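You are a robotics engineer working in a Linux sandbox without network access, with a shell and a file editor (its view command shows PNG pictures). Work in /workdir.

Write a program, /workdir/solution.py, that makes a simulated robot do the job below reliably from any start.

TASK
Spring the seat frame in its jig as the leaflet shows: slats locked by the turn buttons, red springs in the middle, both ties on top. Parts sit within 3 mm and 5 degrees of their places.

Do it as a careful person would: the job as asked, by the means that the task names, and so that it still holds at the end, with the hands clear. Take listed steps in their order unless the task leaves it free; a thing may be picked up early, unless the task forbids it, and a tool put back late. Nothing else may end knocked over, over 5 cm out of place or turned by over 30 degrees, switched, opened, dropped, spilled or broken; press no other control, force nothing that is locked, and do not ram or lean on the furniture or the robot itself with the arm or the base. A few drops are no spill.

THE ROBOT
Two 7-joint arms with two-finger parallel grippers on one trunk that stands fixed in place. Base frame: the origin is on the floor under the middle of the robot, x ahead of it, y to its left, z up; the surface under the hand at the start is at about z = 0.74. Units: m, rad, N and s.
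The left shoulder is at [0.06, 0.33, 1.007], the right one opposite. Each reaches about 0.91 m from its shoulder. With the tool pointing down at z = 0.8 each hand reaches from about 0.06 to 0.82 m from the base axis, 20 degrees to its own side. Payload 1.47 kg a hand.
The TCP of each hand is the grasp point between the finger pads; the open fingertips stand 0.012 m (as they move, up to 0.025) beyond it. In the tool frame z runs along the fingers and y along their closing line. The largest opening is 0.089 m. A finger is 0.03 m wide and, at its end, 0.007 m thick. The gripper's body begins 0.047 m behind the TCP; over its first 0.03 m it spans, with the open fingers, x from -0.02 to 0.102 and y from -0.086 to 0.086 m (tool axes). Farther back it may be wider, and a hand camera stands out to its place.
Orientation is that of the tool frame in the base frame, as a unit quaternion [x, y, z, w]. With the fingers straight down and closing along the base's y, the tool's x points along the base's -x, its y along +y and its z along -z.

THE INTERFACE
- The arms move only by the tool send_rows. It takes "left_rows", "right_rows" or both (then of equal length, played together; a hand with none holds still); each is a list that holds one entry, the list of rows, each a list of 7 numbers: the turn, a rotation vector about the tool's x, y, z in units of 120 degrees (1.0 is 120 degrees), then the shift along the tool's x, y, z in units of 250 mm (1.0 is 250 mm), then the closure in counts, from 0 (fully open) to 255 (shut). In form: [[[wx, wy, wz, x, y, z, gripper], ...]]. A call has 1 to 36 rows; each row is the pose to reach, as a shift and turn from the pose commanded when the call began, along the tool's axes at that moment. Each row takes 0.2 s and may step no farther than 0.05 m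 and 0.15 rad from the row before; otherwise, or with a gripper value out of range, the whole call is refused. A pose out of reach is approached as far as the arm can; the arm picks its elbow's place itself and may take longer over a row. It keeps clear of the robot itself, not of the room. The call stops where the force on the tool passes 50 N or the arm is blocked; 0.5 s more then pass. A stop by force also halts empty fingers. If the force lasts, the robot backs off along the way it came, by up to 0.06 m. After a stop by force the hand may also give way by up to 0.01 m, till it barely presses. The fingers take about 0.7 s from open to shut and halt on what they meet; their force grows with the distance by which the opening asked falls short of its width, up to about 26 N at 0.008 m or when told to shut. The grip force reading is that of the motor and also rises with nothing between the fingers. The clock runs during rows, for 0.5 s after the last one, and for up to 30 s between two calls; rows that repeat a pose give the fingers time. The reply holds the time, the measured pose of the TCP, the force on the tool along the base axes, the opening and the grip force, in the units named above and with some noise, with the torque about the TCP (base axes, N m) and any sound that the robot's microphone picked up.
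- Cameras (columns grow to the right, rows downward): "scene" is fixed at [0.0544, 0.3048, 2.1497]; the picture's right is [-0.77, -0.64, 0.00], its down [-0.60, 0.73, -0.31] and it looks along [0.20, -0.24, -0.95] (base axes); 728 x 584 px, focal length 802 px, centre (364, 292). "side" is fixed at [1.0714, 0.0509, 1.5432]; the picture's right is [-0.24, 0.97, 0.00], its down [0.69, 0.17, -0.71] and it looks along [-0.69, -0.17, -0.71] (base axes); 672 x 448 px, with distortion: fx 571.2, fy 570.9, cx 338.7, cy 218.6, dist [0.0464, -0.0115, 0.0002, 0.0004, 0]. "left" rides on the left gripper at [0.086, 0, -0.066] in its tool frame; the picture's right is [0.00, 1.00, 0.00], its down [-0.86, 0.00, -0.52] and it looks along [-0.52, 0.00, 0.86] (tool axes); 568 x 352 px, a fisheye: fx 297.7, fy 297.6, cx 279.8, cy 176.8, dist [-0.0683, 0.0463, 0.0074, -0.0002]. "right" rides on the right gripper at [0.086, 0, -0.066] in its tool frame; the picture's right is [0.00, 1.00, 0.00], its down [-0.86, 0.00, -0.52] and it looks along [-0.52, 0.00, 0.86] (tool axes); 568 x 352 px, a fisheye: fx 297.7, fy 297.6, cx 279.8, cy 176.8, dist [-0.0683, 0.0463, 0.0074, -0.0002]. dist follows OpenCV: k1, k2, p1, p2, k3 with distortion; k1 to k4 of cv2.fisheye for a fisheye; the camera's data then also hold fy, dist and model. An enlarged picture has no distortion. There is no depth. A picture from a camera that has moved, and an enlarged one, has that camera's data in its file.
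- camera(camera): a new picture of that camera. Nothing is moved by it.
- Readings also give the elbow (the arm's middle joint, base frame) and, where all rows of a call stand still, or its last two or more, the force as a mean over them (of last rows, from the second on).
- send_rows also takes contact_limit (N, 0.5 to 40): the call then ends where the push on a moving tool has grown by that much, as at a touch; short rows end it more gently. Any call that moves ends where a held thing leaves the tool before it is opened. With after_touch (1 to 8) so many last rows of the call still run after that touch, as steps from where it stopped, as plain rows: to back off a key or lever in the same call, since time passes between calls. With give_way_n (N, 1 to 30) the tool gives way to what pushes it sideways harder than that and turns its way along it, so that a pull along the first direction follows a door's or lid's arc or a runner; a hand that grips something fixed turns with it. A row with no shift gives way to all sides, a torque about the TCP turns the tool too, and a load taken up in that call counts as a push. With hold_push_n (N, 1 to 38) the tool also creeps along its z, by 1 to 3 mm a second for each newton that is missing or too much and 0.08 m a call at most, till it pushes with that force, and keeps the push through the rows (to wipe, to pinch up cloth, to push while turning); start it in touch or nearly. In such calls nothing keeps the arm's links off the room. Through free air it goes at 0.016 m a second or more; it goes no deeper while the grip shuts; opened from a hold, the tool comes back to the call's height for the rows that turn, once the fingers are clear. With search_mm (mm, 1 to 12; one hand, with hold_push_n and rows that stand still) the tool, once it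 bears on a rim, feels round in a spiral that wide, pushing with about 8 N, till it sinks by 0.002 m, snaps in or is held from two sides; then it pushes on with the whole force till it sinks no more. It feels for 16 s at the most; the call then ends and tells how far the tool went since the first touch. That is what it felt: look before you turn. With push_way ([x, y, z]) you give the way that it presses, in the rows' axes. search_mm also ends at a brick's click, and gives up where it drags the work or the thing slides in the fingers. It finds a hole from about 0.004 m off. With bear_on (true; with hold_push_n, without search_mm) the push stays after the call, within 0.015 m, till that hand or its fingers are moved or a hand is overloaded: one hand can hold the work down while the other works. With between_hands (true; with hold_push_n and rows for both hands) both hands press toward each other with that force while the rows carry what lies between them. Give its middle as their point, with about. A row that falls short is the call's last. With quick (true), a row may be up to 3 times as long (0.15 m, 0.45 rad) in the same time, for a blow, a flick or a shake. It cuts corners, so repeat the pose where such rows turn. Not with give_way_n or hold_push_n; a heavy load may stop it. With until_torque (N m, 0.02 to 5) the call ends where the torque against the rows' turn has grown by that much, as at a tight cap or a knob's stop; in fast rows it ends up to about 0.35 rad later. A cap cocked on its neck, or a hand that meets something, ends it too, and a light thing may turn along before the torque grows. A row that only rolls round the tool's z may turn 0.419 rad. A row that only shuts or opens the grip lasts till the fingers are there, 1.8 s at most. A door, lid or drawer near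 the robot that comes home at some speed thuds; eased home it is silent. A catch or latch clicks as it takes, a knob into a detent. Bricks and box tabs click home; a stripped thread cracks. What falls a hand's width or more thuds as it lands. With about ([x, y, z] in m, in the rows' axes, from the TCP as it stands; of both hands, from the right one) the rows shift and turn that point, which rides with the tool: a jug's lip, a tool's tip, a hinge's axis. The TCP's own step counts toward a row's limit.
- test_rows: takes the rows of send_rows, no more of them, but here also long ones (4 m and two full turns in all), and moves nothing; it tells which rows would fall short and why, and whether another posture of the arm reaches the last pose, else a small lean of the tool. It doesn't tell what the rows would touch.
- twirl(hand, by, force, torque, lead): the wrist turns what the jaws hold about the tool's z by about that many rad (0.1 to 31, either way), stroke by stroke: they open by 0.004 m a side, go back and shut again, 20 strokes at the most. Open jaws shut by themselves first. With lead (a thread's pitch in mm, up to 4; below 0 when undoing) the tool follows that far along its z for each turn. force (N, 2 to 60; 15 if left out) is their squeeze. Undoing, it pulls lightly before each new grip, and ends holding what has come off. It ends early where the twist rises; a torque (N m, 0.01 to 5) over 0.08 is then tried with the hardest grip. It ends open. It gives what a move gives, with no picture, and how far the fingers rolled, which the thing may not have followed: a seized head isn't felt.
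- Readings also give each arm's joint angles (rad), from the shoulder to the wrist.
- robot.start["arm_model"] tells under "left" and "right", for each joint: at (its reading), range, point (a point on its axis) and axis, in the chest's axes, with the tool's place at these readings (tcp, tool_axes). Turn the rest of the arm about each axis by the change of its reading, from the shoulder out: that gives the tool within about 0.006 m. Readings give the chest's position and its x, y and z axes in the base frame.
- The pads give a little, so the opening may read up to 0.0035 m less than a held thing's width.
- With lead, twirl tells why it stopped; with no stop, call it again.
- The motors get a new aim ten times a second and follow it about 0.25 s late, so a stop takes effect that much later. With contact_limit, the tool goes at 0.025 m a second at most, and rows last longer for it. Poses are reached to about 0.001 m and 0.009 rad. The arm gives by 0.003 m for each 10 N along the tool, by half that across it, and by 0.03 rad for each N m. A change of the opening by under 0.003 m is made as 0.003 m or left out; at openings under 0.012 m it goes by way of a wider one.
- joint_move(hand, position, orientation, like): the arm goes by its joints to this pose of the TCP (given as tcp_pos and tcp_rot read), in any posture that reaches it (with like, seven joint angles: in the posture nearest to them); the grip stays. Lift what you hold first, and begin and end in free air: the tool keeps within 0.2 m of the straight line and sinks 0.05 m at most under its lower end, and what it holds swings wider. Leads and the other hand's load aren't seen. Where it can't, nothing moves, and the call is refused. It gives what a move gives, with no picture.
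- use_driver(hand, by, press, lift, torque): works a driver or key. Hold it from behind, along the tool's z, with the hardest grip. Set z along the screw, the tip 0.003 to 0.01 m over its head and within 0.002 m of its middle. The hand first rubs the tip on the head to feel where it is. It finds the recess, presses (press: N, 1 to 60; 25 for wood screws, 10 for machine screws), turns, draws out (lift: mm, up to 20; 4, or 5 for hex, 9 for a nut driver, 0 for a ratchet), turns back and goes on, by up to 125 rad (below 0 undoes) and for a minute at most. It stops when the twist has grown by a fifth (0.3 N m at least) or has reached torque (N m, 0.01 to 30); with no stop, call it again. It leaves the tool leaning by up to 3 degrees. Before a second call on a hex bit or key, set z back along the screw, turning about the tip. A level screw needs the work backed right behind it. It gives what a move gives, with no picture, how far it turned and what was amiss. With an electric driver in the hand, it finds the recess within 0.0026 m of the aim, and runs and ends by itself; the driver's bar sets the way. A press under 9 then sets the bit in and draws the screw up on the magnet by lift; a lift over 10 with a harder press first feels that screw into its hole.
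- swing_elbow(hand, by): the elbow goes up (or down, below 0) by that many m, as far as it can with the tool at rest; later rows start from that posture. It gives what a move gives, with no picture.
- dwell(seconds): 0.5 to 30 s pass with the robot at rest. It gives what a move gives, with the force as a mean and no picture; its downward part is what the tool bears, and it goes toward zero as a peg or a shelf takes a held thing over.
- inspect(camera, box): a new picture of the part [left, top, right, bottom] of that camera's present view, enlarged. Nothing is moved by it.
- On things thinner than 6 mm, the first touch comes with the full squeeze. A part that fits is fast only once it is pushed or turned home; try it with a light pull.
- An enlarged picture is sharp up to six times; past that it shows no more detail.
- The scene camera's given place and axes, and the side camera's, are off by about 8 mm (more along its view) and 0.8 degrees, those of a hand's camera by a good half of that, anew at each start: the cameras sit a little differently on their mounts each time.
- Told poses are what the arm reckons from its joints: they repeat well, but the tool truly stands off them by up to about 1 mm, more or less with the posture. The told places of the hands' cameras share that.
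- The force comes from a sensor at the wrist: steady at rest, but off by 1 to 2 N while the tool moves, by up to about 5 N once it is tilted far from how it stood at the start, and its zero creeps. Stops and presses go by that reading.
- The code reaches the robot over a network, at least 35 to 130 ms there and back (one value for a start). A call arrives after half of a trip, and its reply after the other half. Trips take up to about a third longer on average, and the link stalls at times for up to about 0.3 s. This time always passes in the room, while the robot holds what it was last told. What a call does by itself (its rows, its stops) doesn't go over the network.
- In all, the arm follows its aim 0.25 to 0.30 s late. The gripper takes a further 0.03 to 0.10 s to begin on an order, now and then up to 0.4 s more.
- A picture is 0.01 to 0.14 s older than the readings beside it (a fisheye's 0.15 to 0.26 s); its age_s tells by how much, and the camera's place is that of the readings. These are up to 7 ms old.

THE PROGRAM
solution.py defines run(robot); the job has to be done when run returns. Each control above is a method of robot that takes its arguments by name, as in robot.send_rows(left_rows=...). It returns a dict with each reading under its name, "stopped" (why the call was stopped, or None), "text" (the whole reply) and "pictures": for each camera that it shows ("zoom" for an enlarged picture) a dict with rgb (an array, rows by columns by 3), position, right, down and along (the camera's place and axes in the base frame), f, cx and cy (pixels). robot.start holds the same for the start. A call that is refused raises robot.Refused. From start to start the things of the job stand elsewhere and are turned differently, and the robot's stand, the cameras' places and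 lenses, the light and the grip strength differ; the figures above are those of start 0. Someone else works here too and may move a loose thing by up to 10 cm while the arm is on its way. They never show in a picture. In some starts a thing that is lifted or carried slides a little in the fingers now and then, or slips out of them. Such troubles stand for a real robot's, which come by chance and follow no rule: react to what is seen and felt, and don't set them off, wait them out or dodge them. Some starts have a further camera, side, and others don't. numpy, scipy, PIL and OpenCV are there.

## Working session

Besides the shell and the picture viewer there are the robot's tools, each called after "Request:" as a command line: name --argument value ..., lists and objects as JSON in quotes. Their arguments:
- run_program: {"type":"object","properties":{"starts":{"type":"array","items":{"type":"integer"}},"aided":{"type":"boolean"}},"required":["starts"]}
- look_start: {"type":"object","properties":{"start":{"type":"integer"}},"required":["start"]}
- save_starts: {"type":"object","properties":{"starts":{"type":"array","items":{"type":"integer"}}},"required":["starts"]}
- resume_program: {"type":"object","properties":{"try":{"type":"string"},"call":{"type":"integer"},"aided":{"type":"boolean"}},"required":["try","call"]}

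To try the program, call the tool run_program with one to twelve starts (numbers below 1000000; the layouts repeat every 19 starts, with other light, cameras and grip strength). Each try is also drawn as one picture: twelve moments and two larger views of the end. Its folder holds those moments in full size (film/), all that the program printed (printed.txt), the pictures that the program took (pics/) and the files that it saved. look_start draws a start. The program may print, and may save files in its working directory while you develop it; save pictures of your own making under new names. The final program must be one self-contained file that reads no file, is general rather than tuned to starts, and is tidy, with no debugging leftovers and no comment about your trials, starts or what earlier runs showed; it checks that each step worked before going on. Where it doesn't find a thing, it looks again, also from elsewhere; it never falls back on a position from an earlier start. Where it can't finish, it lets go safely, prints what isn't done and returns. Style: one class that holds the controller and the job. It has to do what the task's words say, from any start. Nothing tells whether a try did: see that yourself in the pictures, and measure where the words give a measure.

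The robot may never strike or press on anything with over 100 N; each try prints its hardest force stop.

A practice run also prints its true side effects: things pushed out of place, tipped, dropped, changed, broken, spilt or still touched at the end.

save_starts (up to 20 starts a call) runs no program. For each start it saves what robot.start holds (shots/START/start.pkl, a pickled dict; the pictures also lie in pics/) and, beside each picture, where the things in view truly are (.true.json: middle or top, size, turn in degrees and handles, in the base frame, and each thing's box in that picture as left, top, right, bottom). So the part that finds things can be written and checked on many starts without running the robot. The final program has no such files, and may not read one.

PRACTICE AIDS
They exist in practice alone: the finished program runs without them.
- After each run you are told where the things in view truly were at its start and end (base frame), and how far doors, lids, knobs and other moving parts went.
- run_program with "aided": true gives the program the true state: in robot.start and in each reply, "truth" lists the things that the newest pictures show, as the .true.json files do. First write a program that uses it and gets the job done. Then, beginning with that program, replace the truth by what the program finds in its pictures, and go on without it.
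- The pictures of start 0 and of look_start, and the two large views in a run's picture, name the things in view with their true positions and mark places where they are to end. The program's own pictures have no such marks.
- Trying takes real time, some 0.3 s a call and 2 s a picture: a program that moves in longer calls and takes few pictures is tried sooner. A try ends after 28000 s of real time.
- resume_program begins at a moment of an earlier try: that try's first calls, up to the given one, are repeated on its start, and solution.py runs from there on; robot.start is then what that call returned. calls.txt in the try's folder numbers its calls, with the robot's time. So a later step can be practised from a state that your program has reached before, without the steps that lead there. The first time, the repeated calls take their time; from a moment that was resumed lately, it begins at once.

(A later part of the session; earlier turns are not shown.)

View /workdir/v/sc0.png

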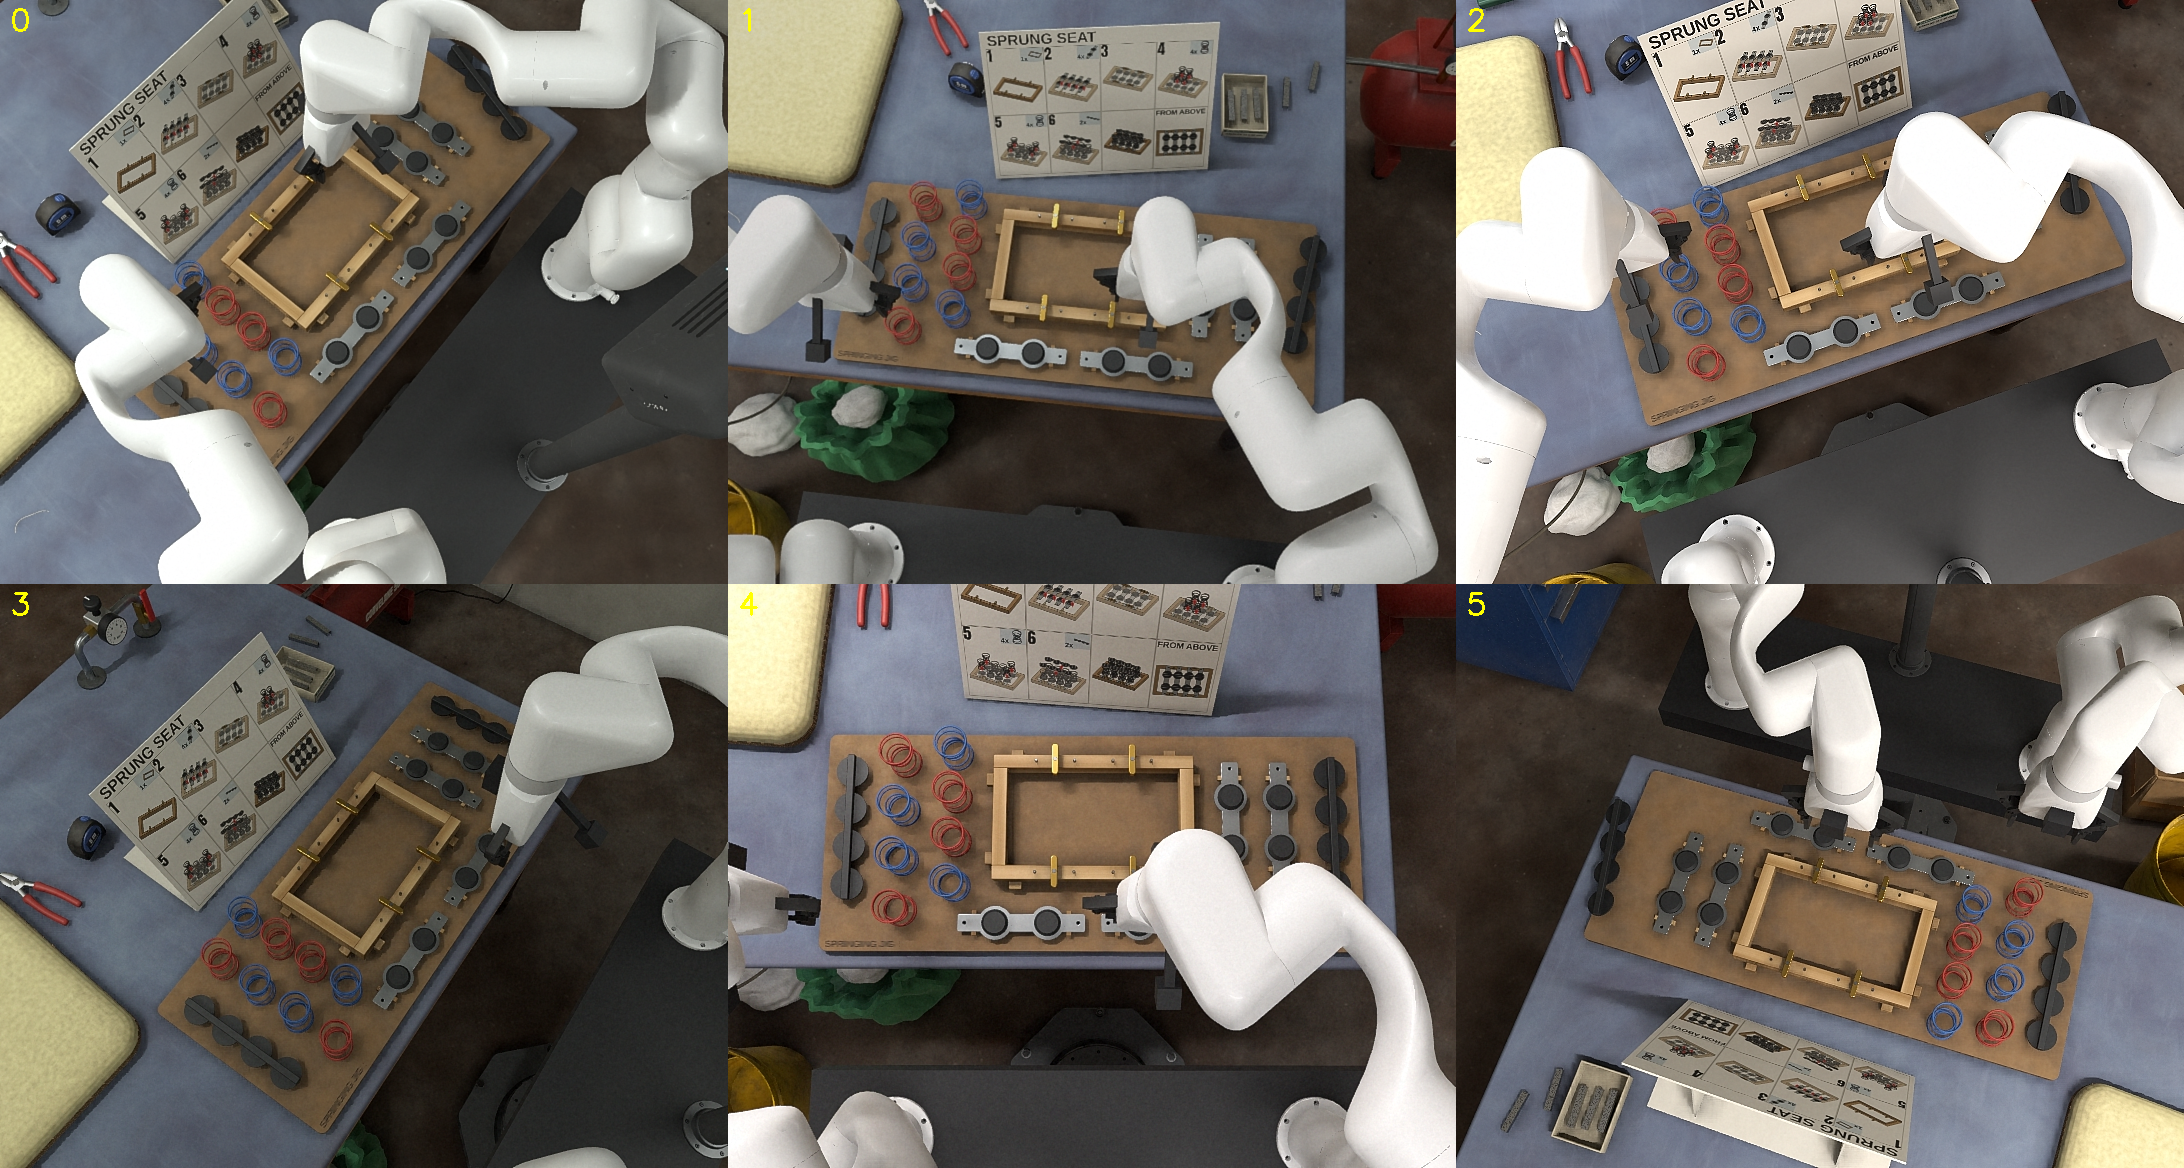

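View /workdir/v/sc1.png

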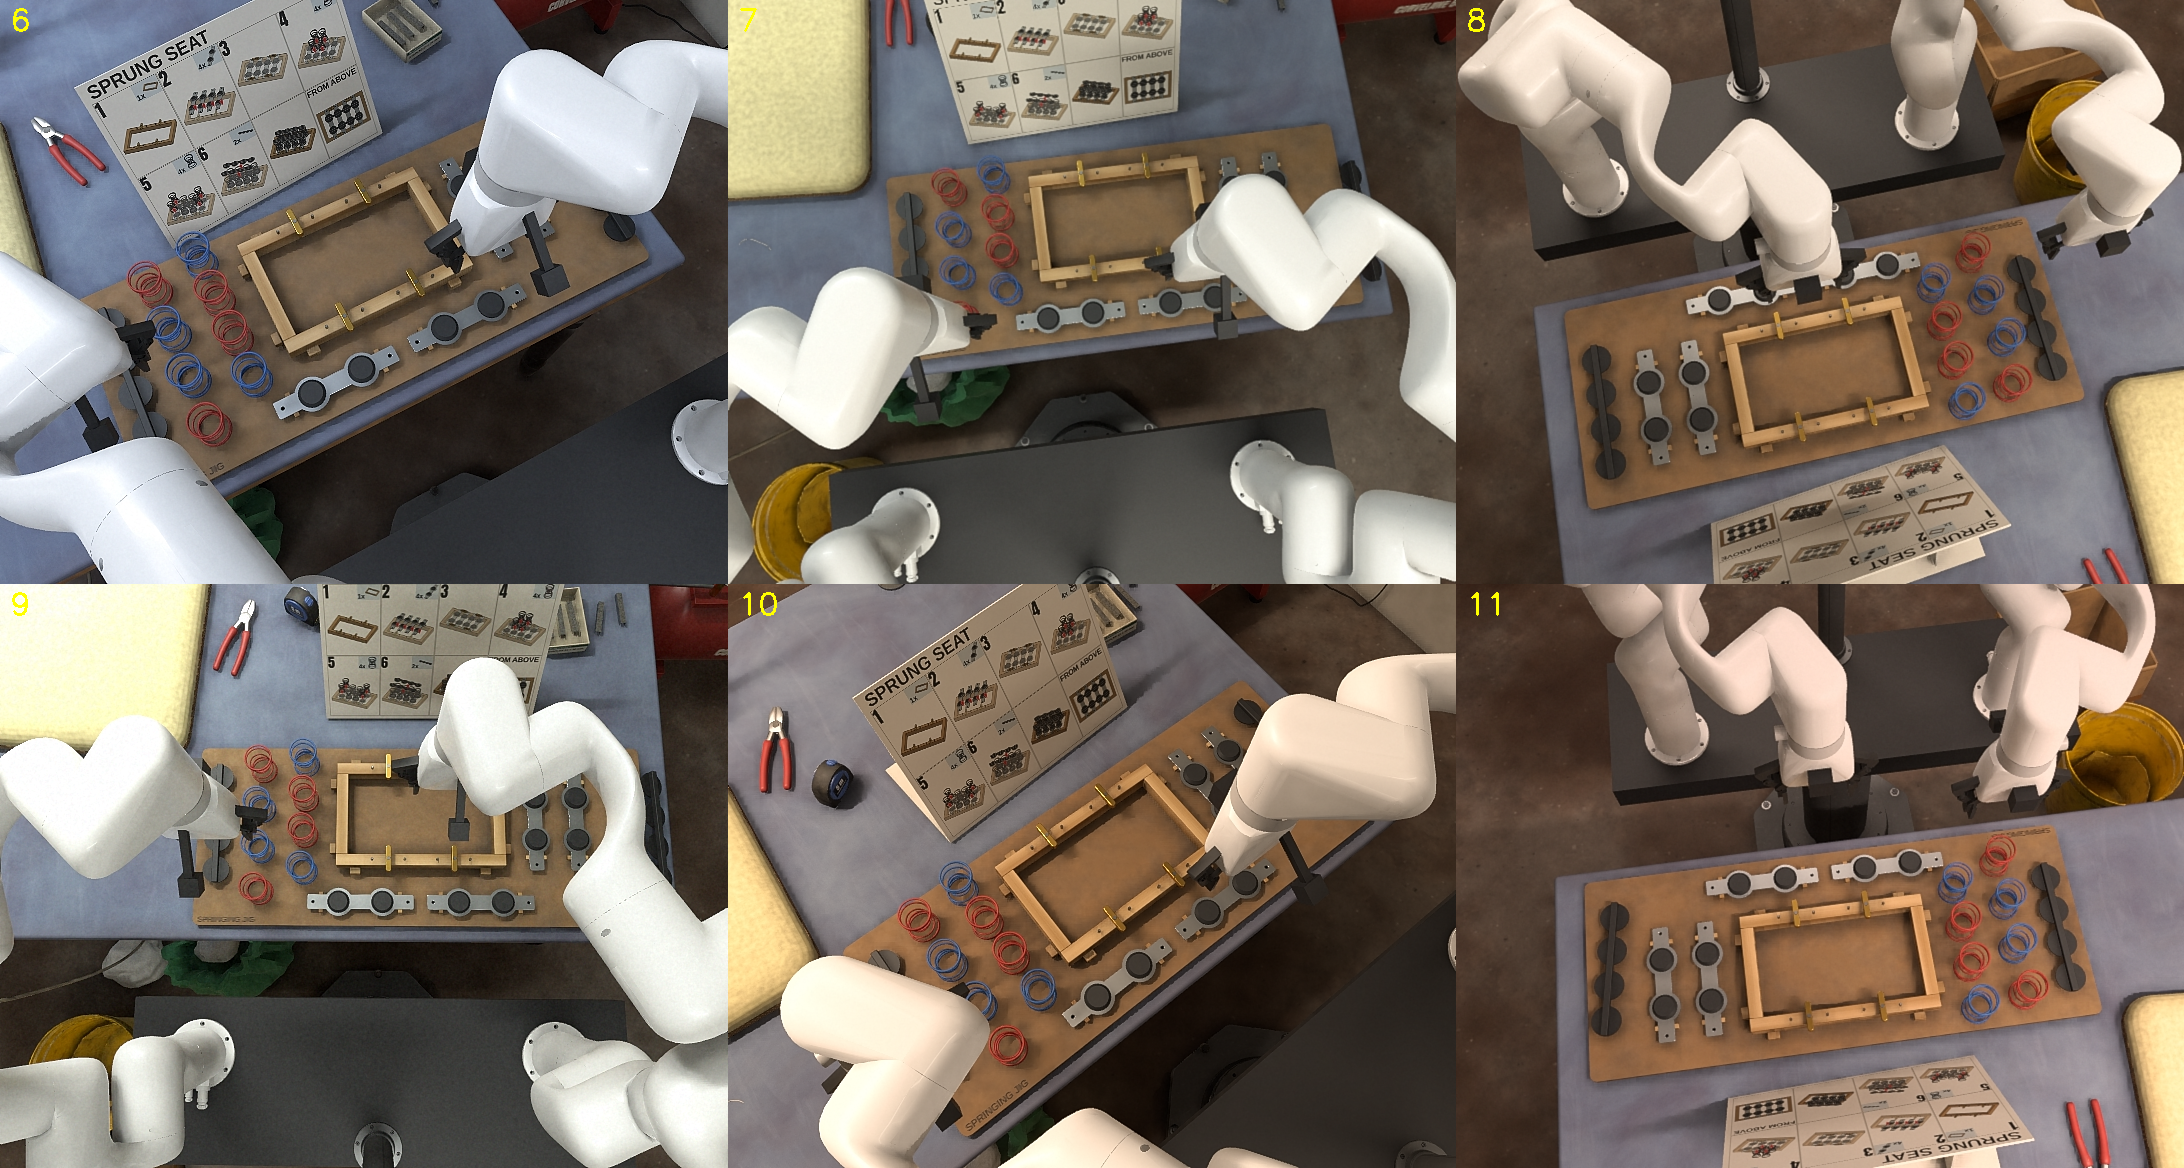

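View /workdir/v/sc2.png

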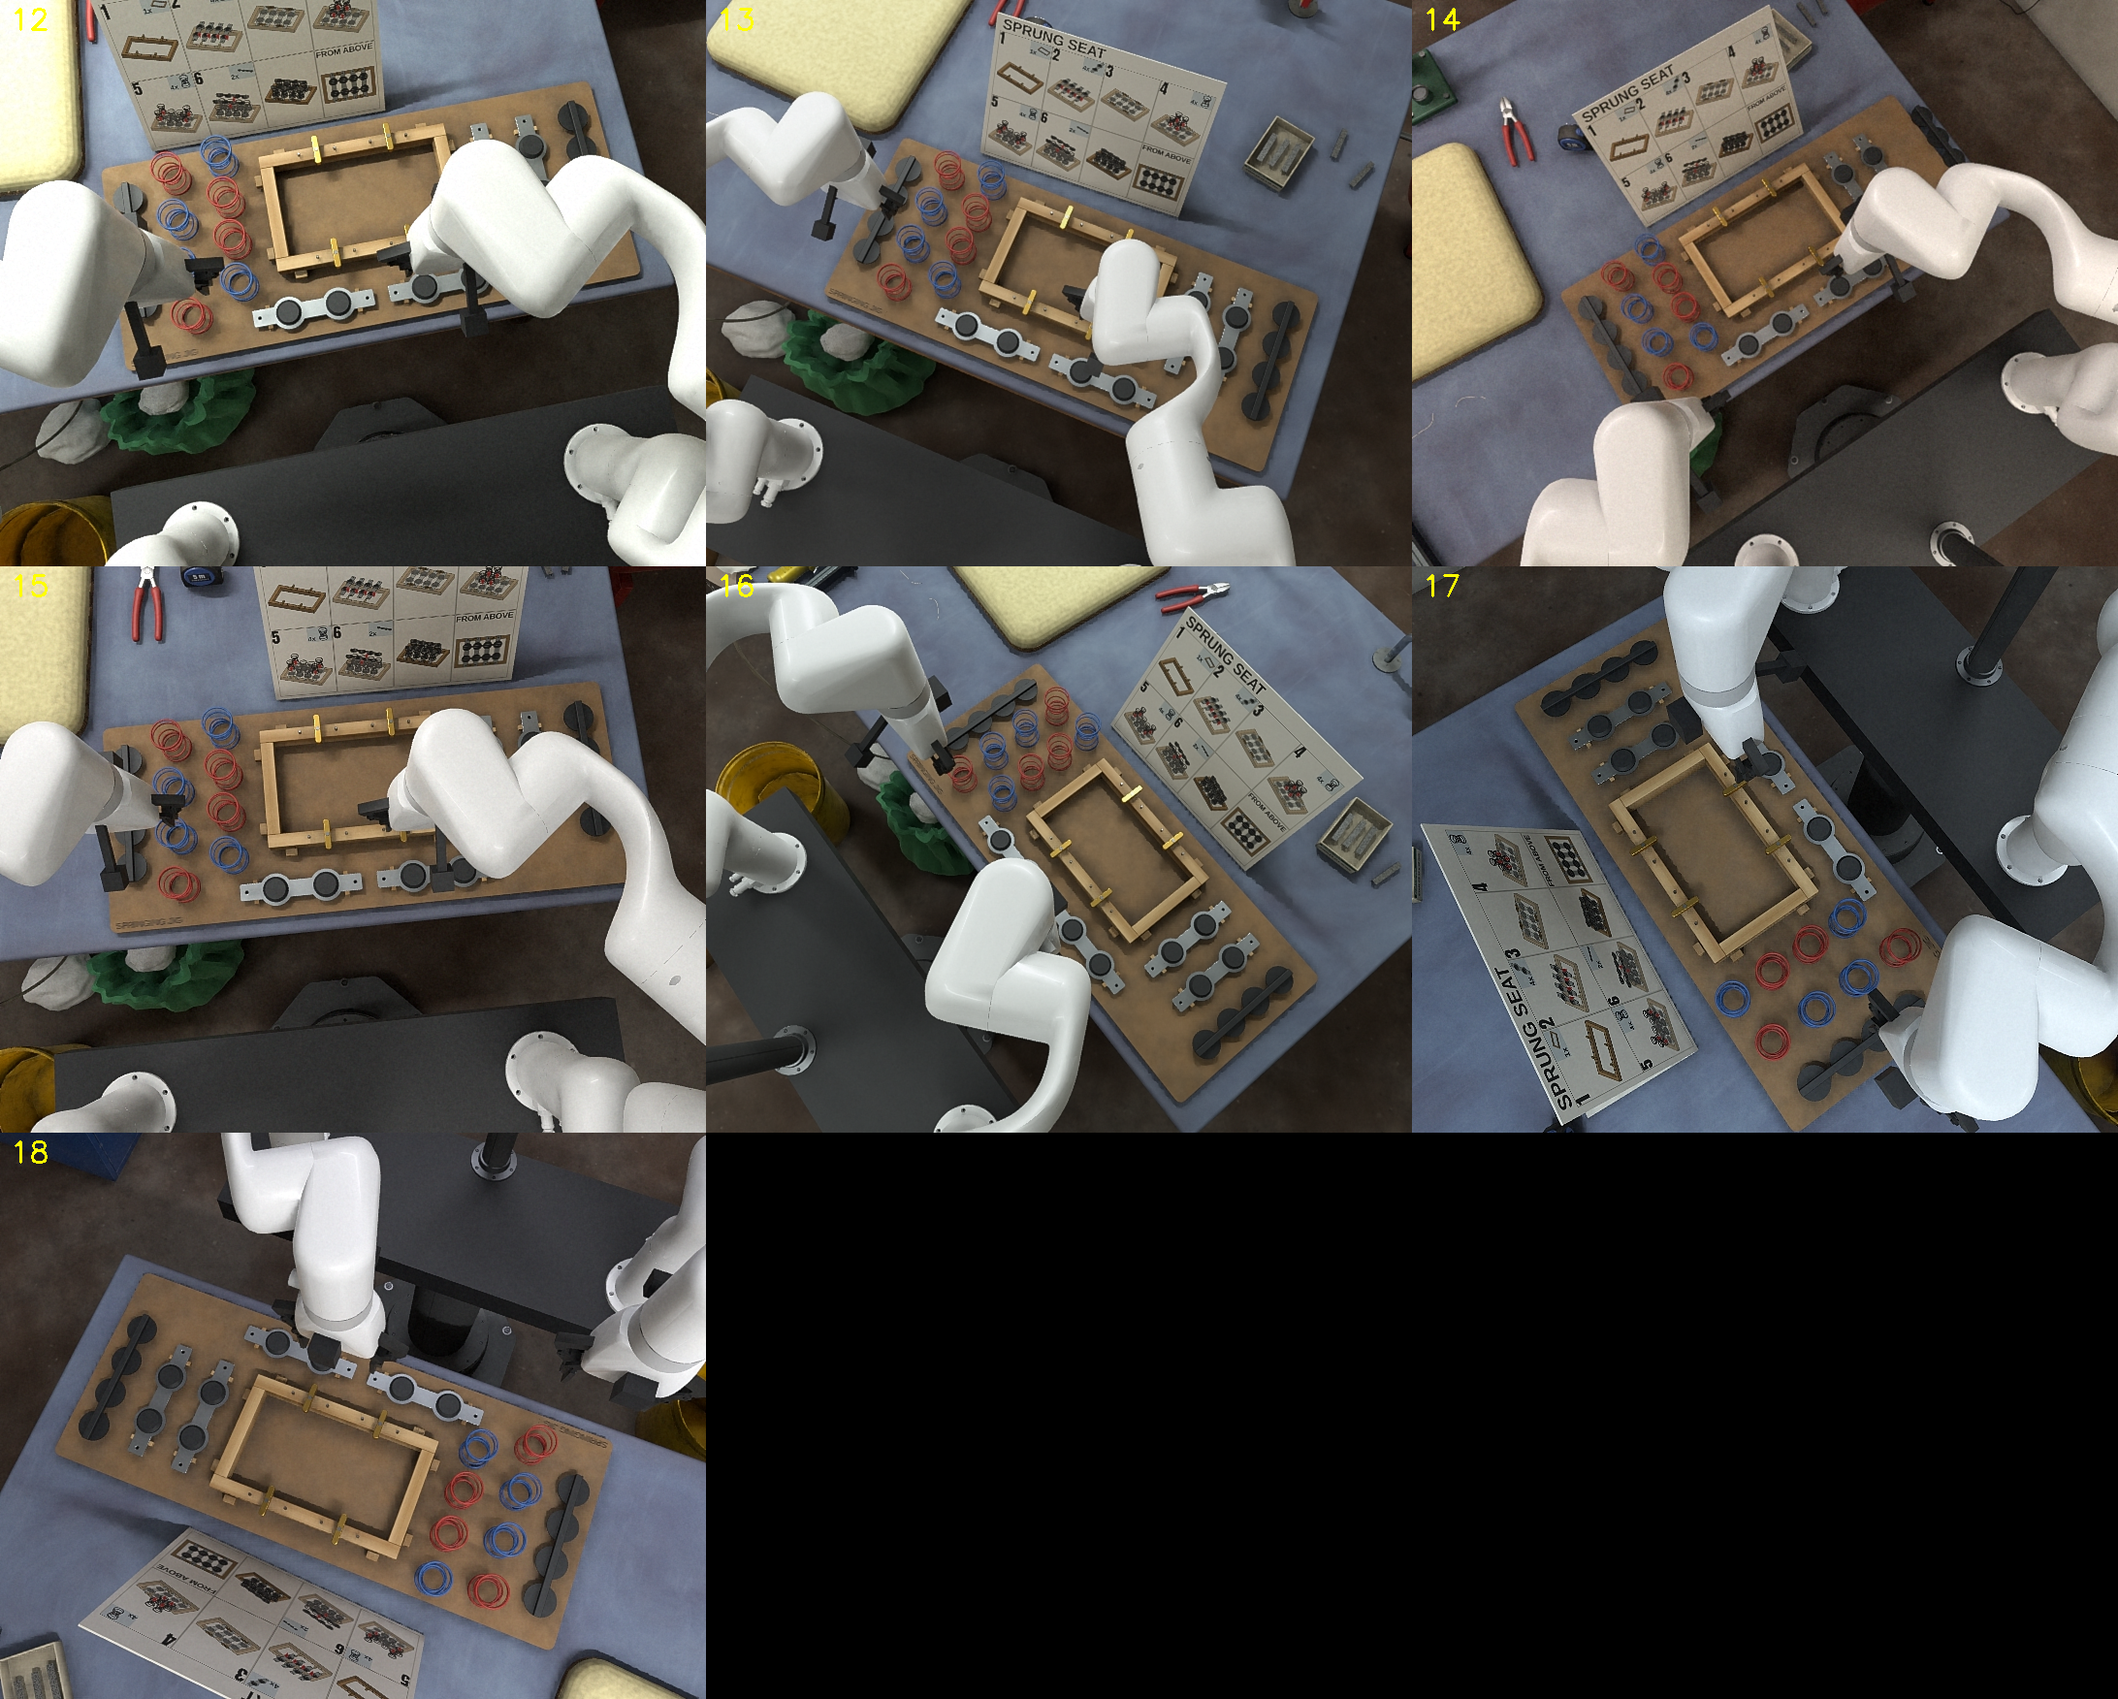

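```bash
cd /workdir; cat > tr.py <<'E'
import json,glob
def truth(i):
    seen={}
    for f in sorted(glob.glob(f'shots/{i}/pics/*.true.json')):
        for t in json.load(open(f))['things']:
            seen[(t['name'],tuple(t['centre']))]=t
    return list(seen.values())
if __name__=='__main__':
  for i in range(19):
    print('---',i)
    T=truth(i)
    for n in sorted(set(t['name'] for t in T)):
        print('  ',n,[ (*t['centre'],t.get('yaw',t.get('now')),t.get('tilt')) for t in T if t['name']==n])
E
python3 tr.py
```

```text
--- 0
   back right turn button [(0.556, -0.142, 0.791, 0.0, None)]
   blue coil spring [(0.355, 0.145, 0.789, -90.0, 0), (0.397, 0.23, 0.789, -50.0, 0), (0.479, 0.23, 0.789, 150.0, 0), (0.574, 0.145, 0.789, -170.0, 0)]
   front right turn button [(0.374, -0.142, 0.791, 0.0, None)]
   red coil spring [(0.315, 0.23, 0.789, -10.0, 0), (0.428, 0.145, 0.789, 30.0, 0), (0.501, 0.145, 0.789, 70.0, 0), (0.561, 0.23, 0.789, 110.0, 0)]
   spring tie [(0.45, 0.316, 0.763, 0.0, 0), (0.407, -0.512, 0.763, 161.0, 0)]
   steel spring slat [(0.295, 0.035, 0.766, 0.0, 0), (0.295, -0.195, 0.766, 0.0, 0), (0.46, -0.305, 0.766, -90.0, 0), (0.46, -0.385, 0.766, -90.0, 0)]
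--- 1
   blue coil spring [(0.505, 0.245, 0.789, -90.0, 0), (0.547, 0.33, 0.789, -50.0, 0), (0.629, 0.33, 0.789, 150.0, 0), (0.724, 0.245, 0.789, -170.0, 0)]
   front left turn button [(0.524, 0.082, 0.791, 0.0, None)]
   front right turn button [(0.524, -0.042, 0.791, 0.0, None)]
   red coil spring [(0.465, 0.33, 0.789, -10.0, 0), (0.578, 0.245, 0.789, 30.0, 0), (0.651, 0.245, 0.789, 70.0, 0), (0.711, 0.33, 0.789, 110.0, 0)]
   spring tie [(0.6, 0.416, 0.763, 0.0, 0), (0.611, -0.394, 0.763, -10.0, 0)]
   steel spring slat [(0.445, 0.135, 0.766, 0.0, 0), (0.445, -0.095, 0.766, 0.0, 0), (0.61, -0.205, 0.766, -90.0, 0), (0.61, -0.285, 0.766, -90.0, 0)]
--- 2
   blue coil spring [(0.405, 0.195, 0.789, -90.0, 0), (0.447, 0.28, 0.789, -50.0, 0), (0.529, 0.28, 0.789, 150.0, 0), (0.624, 0.195, 0.789, -170.0, 0)]
   front left turn button [(0.424, 0.032, 0.791, 0.0, None)]
   front right turn button [(0.424, -0.092, 0.791, 0.0, None)]
   red coil spring [(0.365, 0.28, 0.789, -10.0, 0), (0.478, 0.195, 0.789, 30.0, 0), (0.551, 0.195, 0.789, 70.0, 0), (0.611, 0.28, 0.789, 110.0, 0)]
   spring tie [(0.5, 0.366, 0.763, 0.0, 0), (0.525, -0.45, 0.763, -17.0, 0)]
   steel spring slat [(0.345, 0.085, 0.766, 0.0, 0), (0.345, -0.145, 0.766, 0.0, 0), (0.51, -0.255, 0.766, -90.0, 0), (0.51, -0.335, 0.766, -90.0, 0)]
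--- 3
   blue coil spring [(0.505, 0.145, 0.789, -90.0, 0), (0.547, 0.23, 0.789, -50.0, 0), (0.629, 0.23, 0.789, 150.0, 0), (0.724, 0.145, 0.789, -170.0, 0)]
   front left turn button [(0.524, -0.018, 0.791, -0.0, None)]
   front right turn button [(0.524, -0.142, 0.791, -0.0, None)]
   red coil spring [(0.465, 0.23, 0.789, -10.0, 0), (0.578, 0.145, 0.789, 30.0, 0), (0.651, 0.145, 0.789, 70.0, 0), (0.711, 0.23, 0.789, 110.0, 0)]
   spring tie [(0.6, 0.316, 0.763, 0.0, 0), (0.6, -0.47, 0.763, 0.0, 0)]
   steel spring slat [(0.445, 0.035, 0.766, 0.0, 0), (0.445, -0.195, 0.766, 0.0, 0), (0.61, -0.305, 0.766, -90.0, 0), (0.61, -0.385, 0.766, -90.0, 0)]
--- 4
   blue coil spring [(0.455, 0.245, 0.789, -90.0, 0), (0.497, 0.33, 0.789, -50.0, 0), (0.579, 0.33, 0.789, 150.0, 0), (0.674, 0.245, 0.789, -170.0, 0)]
   front left turn button [(0.474, 0.082, 0.791, -0.0, None)]
   front right turn button [(0.474, -0.042, 0.791, -0.0, None)]
   red coil spring [(0.415, 0.33, 0.789, -10.0, 0), (0.528, 0.245, 0.789, 30.0, 0), (0.601, 0.245, 0.789, 70.0, 0), (0.661, 0.33, 0.789, 110.0, 0)]
   spring tie [(0.55, 0.416, 0.763, 0.0, 0), (0.55, -0.37, 0.763, 0.0, 0)]
   steel spring slat [(0.395, 0.135, 0.766, 0.0, 0), (0.395, -0.095, 0.766, 0.0, 0), (0.56, -0.205, 0.766, -90.0, 0), (0.56, -0.285, 0.766, -90.0, 0)]
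--- 5
   blue coil spring [(0.405, 0.245, 0.789, -90.0, 0), (0.447, 0.33, 0.789, -50.0, 0), (0.529, 0.33, 0.789, 150.0, 0), (0.624, 0.245, 0.789, -170.0, 0)]
   front left turn button [(0.424, 0.082, 0.791, 0.0, None)]
   front right turn button [(0.424, -0.042, 0.791, 0.0, None)]
   red coil spring [(0.365, 0.33, 0.789, -10.0, 0), (0.478, 0.245, 0.789, 30.0, 0), (0.551, 0.245, 0.789, 70.0, 0), (0.611, 0.33, 0.789, 110.0, 0)]
   spring tie [(0.5, 0.416, 0.763, 0.0, 0), (0.5, -0.428, 0.761, 13.0, 16)]
   steel spring slat [(0.345, 0.135, 0.766, 0.0, 0), (0.345, -0.095, 0.766, 0.0, 0), (0.51, -0.205, 0.766, -90.0, 0), (0.51, -0.285, 0.766, -90.0, 0)]
--- 6
   blue coil spring [(0.455, 0.245, 0.789, -90.0, 0), (0.497, 0.33, 0.789, -50.0, 0), (0.579, 0.33, 0.789, 150.0, 0), (0.674, 0.245, 0.789, -170.0, 0)]
   front left turn button [(0.474, 0.082, 0.791, 0.0, None)]
   front right turn button [(0.474, -0.042, 0.791, 0.0, None)]
   red coil spring [(0.415, 0.33, 0.789, -10.0, 0), (0.528, 0.245, 0.789, 30.0, 0), (0.601, 0.245, 0.789, 70.0, 0), (0.661, 0.33, 0.789, 110.0, 0)]
   spring tie [(0.55, 0.416, 0.763, 0.0, 0), (0.51, -0.403, 0.763, 177.0, 0)]
   steel spring slat [(0.395, 0.135, 0.766, 0.0, 0), (0.395, -0.095, 0.766, 0.0, 0), (0.56, -0.205, 0.766, -90.0, 0), (0.56, -0.285, 0.766, -90.0, 0)]
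--- 7
   blue coil spring [(0.455, 0.095, 0.789, -90.0, 0), (0.497, 0.18, 0.789, -50.0, 0), (0.579, 0.18, 0.789, 150.0, 0), (0.674, 0.095, 0.789, -170.0, 0)]
   front left turn button [(0.474, -0.068, 0.791, 0.0, None)]
   front right turn button [(0.474, -0.192, 0.791, 0.0, None)]
   red coil spring [(0.415, 0.18, 0.789, -10.0, 0), (0.528, 0.095, 0.789, 30.0, 0), (0.601, 0.095, 0.789, 70.0, 0), (0.661, 0.18, 0.789, 110.0, 0)]
   spring tie [(0.55, 0.266, 0.763, 0.0, 0), (0.505, -0.59, 0.756, -179.0, 22)]
   steel spring slat [(0.395, -0.015, 0.766, 0.0, 0), (0.395, -0.245, 0.766, 0.0, 0), (0.56, -0.355, 0.766, -90.0, 0), (0.56, -0.435, 0.766, -90.0, 0)]
--- 8
   blue coil spring [(0.405, 0.245, 0.789, -90.0, 0), (0.447, 0.33, 0.789, -50.0, 0), (0.53, 0.343, 0.789, -172.0, 0), (0.624, 0.245, 0.789, -170.0, 0)]
   front left turn button [(0.424, 0.082, 0.791, -0.0, None)]
   front right turn button [(0.424, -0.042, 0.791, -0.0, None)]
   red coil spring [(0.365, 0.33, 0.789, -10.0, 0), (0.478, 0.245, 0.789, 30.0, 0), (0.551, 0.245, 0.789, 70.0, 0), (0.611, 0.33, 0.789, 110.0, 0)]
   spring tie [(0.5, 0.416, 0.763, 0.0, 0), (0.5, -0.37, 0.763, 0.0, 0)]
   steel spring slat [(0.345, 0.135, 0.766, 0.0, 0), (0.345, -0.095, 0.766, 0.0, 0), (0.51, -0.205, 0.766, -90.0, 0), (0.51, -0.285, 0.766, -90.0, 0)]
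--- 9
   blue coil spring [(0.405, 0.145, 0.789, -90.0, 0), (0.447, 0.23, 0.789, -50.0, 0), (0.529, 0.23, 0.789, 150.0, 0), (0.624, 0.145, 0.789, -170.0, 0)]
   front left turn button [(0.424, -0.018, 0.791, -0.0, None)]
   front right turn button [(0.424, -0.142, 0.791, -0.0, None)]
   red coil spring [(0.365, 0.23, 0.789, -10.0, 0), (0.478, 0.145, 0.789, 30.0, 0), (0.551, 0.145, 0.789, 70.0, 0), (0.611, 0.23, 0.789, 110.0, 0)]
   spring tie [(0.5, 0.316, 0.763, 0.0, 0), (0.488, -0.541, 0.757, -178.0, 22)]
   steel spring slat [(0.345, 0.035, 0.766, 0.0, 0), (0.345, -0.195, 0.766, 0.0, 0), (0.51, -0.305, 0.766, -90.0, 0), (0.51, -0.385, 0.766, -90.0, 0)]
--- 10
   blue coil spring [(0.455, 0.295, 0.789, -90.0, 0), (0.497, 0.38, 0.789, -50.0, 0), (0.579, 0.38, 0.789, 150.0, 0), (0.674, 0.295, 0.789, -170.0, 0)]
   front left turn button [(0.474, 0.132, 0.791, -0.0, None)]
   front right turn button [(0.474, 0.008, 0.791, -0.0, None)]
   red coil spring [(0.415, 0.38, 0.789, -10.0, 0), (0.528, 0.295, 0.789, 30.0, 0), (0.601, 0.295, 0.789, 70.0, 0), (0.661, 0.38, 0.789, 110.0, 0)]
   spring tie [(0.55, 0.466, 0.763, 0.0, 0), (0.55, -0.32, 0.763, 0.0, 0)]
   steel spring slat [(0.395, 0.185, 0.766, 0.0, 0), (0.395, -0.045, 0.766, 0.0, 0), (0.56, -0.155, 0.766, -90.0, 0), (0.56, -0.235, 0.766, -90.0, 0)]
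--- 11
   blue coil spring [(0.455, 0.145, 0.789, -90.0, 0), (0.497, 0.23, 0.789, -50.0, 0), (0.579, 0.23, 0.789, 150.0, 0), (0.674, 0.145, 0.789, -170.0, 0)]
   front left turn button [(0.474, -0.018, 0.791, 0.0, None)]
   front right turn button [(0.474, -0.142, 0.791, 0.0, None)]
   red coil spring [(0.415, 0.23, 0.789, -10.0, 0), (0.528, 0.145, 0.789, 30.0, 0), (0.601, 0.145, 0.789, 70.0, 0), (0.661, 0.23, 0.789, 110.0, 0)]
   spring tie [(0.55, 0.316, 0.763, 0.0, 0), (0.52, -0.475, 0.763, 173.0, 0)]
   steel spring slat [(0.395, 0.035, 0.766, 0.0, 0), (0.395, -0.195, 0.766, 0.0, 0), (0.56, -0.305, 0.766, -90.0, 0), (0.56, -0.385, 0.766, -90.0, 0)]
--- 12
   blue coil spring [(0.455, 0.195, 0.789, -90.0, 0), (0.497, 0.28, 0.789, -50.0, 0), (0.579, 0.28, 0.789, 150.0, 0), (0.674, 0.195, 0.789, -170.0, 0)]
   front left turn button [(0.474, 0.032, 0.791, -0.0, None)]
   front right turn button [(0.474, -0.092, 0.791, -0.0, None)]
   red coil spring [(0.415, 0.28, 0.789, -10.0, 0), (0.528, 0.195, 0.789, 30.0, 0), (0.601, 0.195, 0.789, 70.0, 0), (0.661, 0.28, 0.789, 110.0, 0)]
   spring tie [(0.55, 0.366, 0.763, 0.0, 0), (0.55, -0.42, 0.763, 0.0, 0)]
   steel spring slat [(0.395, 0.085, 0.766, 0.0, 0), (0.395, -0.145, 0.766, 0.0, 0), (0.56, -0.255, 0.766, -90.0, 0), (0.56, -0.335, 0.766, -90.0, 0)]
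--- 13
   blue coil spring [(0.455, 0.195, 0.789, -90.0, 0), (0.497, 0.28, 0.789, -50.0, 0), (0.579, 0.28, 0.789, 150.0, 0), (0.674, 0.195, 0.789, -170.0, 0)]
   front left turn button [(0.474, 0.032, 0.791, -0.0, None)]
   front right turn button [(0.474, -0.092, 0.791, -0.0, None)]
   red coil spring [(0.415, 0.28, 0.789, -10.0, 0), (0.528, 0.195, 0.789, 30.0, 0), (0.601, 0.195, 0.789, 70.0, 0), (0.661, 0.28, 0.789, 110.0, 0)]
   spring tie [(0.55, 0.366, 0.763, 0.0, 0), (0.55, -0.42, 0.763, 0.0, 0)]
   steel spring slat [(0.395, 0.085, 0.766, 0.0, 0), (0.395, -0.145, 0.766, 0.0, 0), (0.56, -0.255, 0.766, -90.0, 0), (0.56, -0.335, 0.766, -90.0, 0)]
--- 14
   blue coil spring [(0.505, 0.195, 0.789, -90.0, 0), (0.547, 0.28, 0.789, -50.0, 0), (0.629, 0.28, 0.789, 150.0, 0), (0.724, 0.195, 0.789, -170.0, 0)]
   front left turn button [(0.524, 0.032, 0.791, 0.0, None)]
   front right turn button [(0.524, -0.092, 0.791, 0.0, None)]
   red coil spring [(0.465, 0.28, 0.789, -10.0, 0), (0.578, 0.195, 0.789, 30.0, 0), (0.651, 0.195, 0.789, 70.0, 0), (0.711, 0.28, 0.789, 110.0, 0)]
   spring tie [(0.6, 0.366, 0.763, 0.0, 0), (0.581, -0.492, 0.752, 0.0, 4)]
   steel spring slat [(0.445, 0.085, 0.766, 0.0, 0), (0.445, -0.145, 0.766, 0.0, 0), (0.61, -0.255, 0.766, -90.0, 0), (0.61, -0.335, 0.766, -90.0, 0)]
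--- 15
   blue coil spring [(0.455, 0.145, 0.789, -90.0, 0), (0.497, 0.23, 0.789, -50.0, 0), (0.579, 0.23, 0.789, 150.0, 0), (0.674, 0.145, 0.789, -170.0, 0)]
   front left turn button [(0.474, -0.018, 0.791, -0.0, None)]
   front right turn button [(0.474, -0.142, 0.791, -0.0, None)]
   red coil spring [(0.415, 0.23, 0.789, -10.0, 0), (0.528, 0.145, 0.789, 30.0, 0), (0.601, 0.145, 0.789, 70.0, 0), (0.661, 0.23, 0.789, 110.0, 0)]
   spring tie [(0.55, 0.316, 0.763, 0.0, 0), (0.55, -0.47, 0.763, 0.0, 0)]
   steel spring slat [(0.395, 0.035, 0.766, 0.0, 0), (0.395, -0.195, 0.766, 0.0, 0), (0.56, -0.305, 0.766, -90.0, 0), (0.56, -0.385, 0.766, -90.0, 0)]
--- 16
   blue coil spring [(0.505, 0.145, 0.789, -90.0, 0), (0.547, 0.23, 0.789, -50.0, 0), (0.629, 0.23, 0.789, 150.0, 0), (0.724, 0.145, 0.789, -170.0, 0)]
   front left turn button [(0.524, -0.018, 0.791, -0.0, None)]
   front right turn button [(0.524, -0.142, 0.791, -0.0, None)]
   red coil spring [(0.465, 0.23, 0.789, -10.0, 0), (0.578, 0.145, 0.789, 30.0, 0), (0.651, 0.145, 0.789, 70.0, 0), (0.711, 0.23, 0.789, 110.0, 0)]
   spring tie [(0.6, 0.316, 0.763, 0.0, 0), (0.6, -0.47, 0.763, 0.0, 0)]
   steel spring slat [(0.445, 0.035, 0.766, 0.0, 0), (0.445, -0.195, 0.766, 0.0, 0), (0.61, -0.305, 0.766, -90.0, 0), (0.61, -0.385, 0.766, -90.0, 0)]
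--- 17
   blue coil spring [(0.405, 0.245, 0.789, -90.0, 0), (0.447, 0.33, 0.789, -50.0, 0), (0.529, 0.33, 0.789, 150.0, 0), (0.624, 0.245, 0.789, -170.0, 0)]
   front left turn button [(0.424, 0.082, 0.791, -0.0, None)]
   front right turn button [(0.424, -0.042, 0.791, -0.0, None)]
   red coil spring [(0.365, 0.33, 0.789, -10.0, 0), (0.478, 0.245, 0.789, 30.0, 0), (0.551, 0.245, 0.789, 70.0, 0), (0.611, 0.33, 0.789, 110.0, 0)]
   spring tie [(0.5, 0.416, 0.763, 0.0, 0), (0.5, -0.37, 0.763, 0.0, 0)]
   steel spring slat [(0.345, 0.135, 0.766, 0.0, 0), (0.345, -0.095, 0.766, 0.0, 0), (0.51, -0.205, 0.766, -90.0, 0), (0.51, -0.285, 0.766, -90.0, 0)]
--- 18
   blue coil spring [(0.455, 0.145, 0.789, -90.0, 0), (0.497, 0.23, 0.789, -50.0, 0), (0.579, 0.23, 0.789, 150.0, 0), (0.674, 0.145, 0.789, -170.0, 0)]
   front left turn button [(0.474, -0.018, 0.791, -0.0, None)]
   front right turn button [(0.474, -0.142, 0.791, -0.0, None)]
   red coil spring [(0.415, 0.23, 0.789, -10.0, 0), (0.528, 0.145, 0.789, 30.0, 0), (0.601, 0.145, 0.789, 70.0, 0), (0.661, 0.23, 0.789, 110.0, 0)]
   spring tie [(0.55, 0.316, 0.763, 0.0, 0), (0.55, -0.47, 0.763, 0.0, 0)]
   steel spring slat [(0.395, 0.035, 0.766, 0.0, 0), (0.395, -0.195, 0.766, 0.0, 0), (0.56, -0.305, 0.766, -90.0, 0), (0.56, -0.385, 0.766, -90.0, 0)]
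```

```bash
cd /workdir; cat > solution.py <<'E'
import numpy as np, pickle
def run(robot):
    s=robot.start
    print(s['text'])
    # move hands outward
    n=8
    robot.send_rows(left_rows=[[[0,0,0,0,0.15*(k+1)/n/0.25,0,0] for k in range(n)]], right_rows=[[[0,0,0,0.1*(k+1)/n/0.25,-0.35*(k+1)/n/0.25,0,0] for k in range(n)]])
    r=robot.camera(camera='scene')
    print(r['text'])
    for box in ([250,15,500,185],[255,40,375,115],[375,35,495,110],[260,110,380,185],[375,105,495,180],[250,190,450,350],[120,180,270,350],[440,210,610,370],[220,320,480,390]):
        r=robot.inspect(camera='scene',box=box)
        z=r['pictures']['zoom']
        print(box,{k:(v if k!='rgb' else v.shape) for k,v in z.items()}, r['t'])
E
```

```text
(no output)
```

Request:
run_program --starts '[1]' --aided true

```text
start 1: the program crashed; ended at 3 s after 3 calls; force stops 0; side effects: none; picture: runs/002_start1/film.png
truly, at the start (base frame, m): steel spring slat middle [0.445, 0.135, 0.766], turned 0.0 degrees; steel spring slat middle [0.445, -0.095, 0.766], turned 0.0 degrees; steel spring slat middle [0.61, -0.205, 0.766], turned -90.0 degrees; steel spring slat middle [0.61, -0.285, 0.766], turned -90.0 degrees; blue coil spring middle [0.505, 0.245, 0.789], turned -90.0 degrees; blue coil spring middle [0.547, 0.33, 0.789], turned -50.0 degrees; red coil spring middle [0.465, 0.33, 0.789], turned -10.0 degrees; red coil spring middle [0.578, 0.245, 0.789], turned 30.0 degrees; red coil spring middle [0.651, 0.245, 0.789], turned 70.0 degrees; red coil spring middle [0.711, 0.33, 0.789], turned 110.0 degrees; blue coil spring middle [0.629, 0.33, 0.789], turned 150.0 degrees; blue coil spring middle [0.724, 0.245, 0.789], turned -170.0 degrees; spring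 tie middle [0.6, 0.416, 0.763], turned 0.0 degrees; spring tie middle [0.611, -0.394, 0.763], turned -10.0 degrees; front right turn button middle [0.524, -0.042, 0.791], turned to 0.0 degrees (shut 0.0, open 90.0); front left turn button middle [0.524, 0.082, 0.791], turned to 0.0 degrees (shut 0.0, open 90.0)
truly, at the end (base frame, m): steel spring slat middle [0.445, 0.135, 0.766], turned 0.0 degrees; steel spring slat middle [0.445, -0.095, 0.766], turned 0.0 degrees; steel spring slat middle [0.61, -0.205, 0.766], turned -90.0 degrees; steel spring slat middle [0.61, -0.285, 0.766], turned -90.0 degrees; blue coil spring middle [0.505, 0.245, 0.789], turned -90.0 degrees; blue coil spring middle [0.547, 0.33, 0.789], turned -50.0 degrees; red coil spring middle [0.465, 0.33, 0.789], turned -10.0 degrees; red coil spring middle [0.578, 0.245, 0.789], turned 30.0 degrees; red coil spring middle [0.651, 0.245, 0.789], turned 70.0 degrees; red coil spring middle [0.711, 0.33, 0.789], turned 110.0 degrees; blue coil spring middle [0.629, 0.33, 0.789], turned 150.0 degrees; blue coil spring middle [0.724, 0.245, 0.789], turned -170.0 degrees; spring tie middle [0.6, 0.416, 0.763], turned 0.0 degrees; spring tie middle [0.611, -0.394, 0.763], turned -10.0 degrees
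truly, parts that move: front right turn button turns from 0 (shut) to 90 (open) degrees: 0 at the start, 0 to 0 on the way, 0 at the end; front left turn button turns from 0 (shut) to 90 (open) degrees: 0 at the start, 0 to 0 on the way, 0 at the end
t: 0.0
left_tcp_pos: [0.4091, 0.3235, 1.1077]
left_tcp_rot: [0.001, 1.0, 0.001, 0.0]
left_contact_force: [0.0, 0.1, -0.1]
left_moment: [-0.02, -0.01, 0.0]
left_grip_width: 0.0888
left_finger_force: 0.0
left_joint angles: [1.375, -0.834, -0.822, 2.004, -0.585, 1.749, -2.51]
left_elbow: [0.06, 0.5271, 1.2301]
right_tcp_pos: [0.4951, -0.0958, 1.0161]
right_tcp_rot: [0.001, 1.0, 0.0, 0.0]
right_contact_force: [-0.1, 0.1, 0.0]
right_moment: [-0.02, -0.01, 0.0]
right_grip_width: 0.0888
right_finger_force: 0.0
right_joint angles: [0.236, 0.058, 0.265, 1.833, -0.016, 1.253, -2.634]
right_elbow: [0.1219, -0.301, 1.297]
chest position: [0.0, 0.0001, 1.007]
chest axes: [[1.0, -0.0002, 0.0], [0.0002, 1.0, 0.0], [0.0, 0.0, 1.0]]
taken
Traceback (most recent call last):
  File "solution.py", line 13, in run
    print(box,{k:(v if k!='rgb' else v.shape) for k,v in z.items()}, r['t'])
                                                                     ~^^^^^
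KeyError: 't'
```

```bash
cd /workdir; sed -i "s/, r\['t'\])/, list(r))/" solution.py; ls -R runs/002_start1; cat runs/002_start1/calls.txt
```

```text
runs/002_start1:
calls.txt
film
film.png
pics
printed.txt
solution.py

runs/002_start1/film:
00_0s.png
01_0s.png
02_0s.png
03_3s.png
04_3s.png
05_3s.png
06_3s.png
07_3s.png
08_3s.png
09_3s.png
10_3s.png
11_3s.png

runs/002_start1/pics:
000_left.json
000_left.png
000_right.json
000_right.png
000_scene.json
000_scene.png
000_side.json
000_side.png
002_scene.json
002_scene.png
003_zoom.json
003_zoom.png
1 3.0 s send_rows
2 3.0 s camera
3 3.1 s inspect
```

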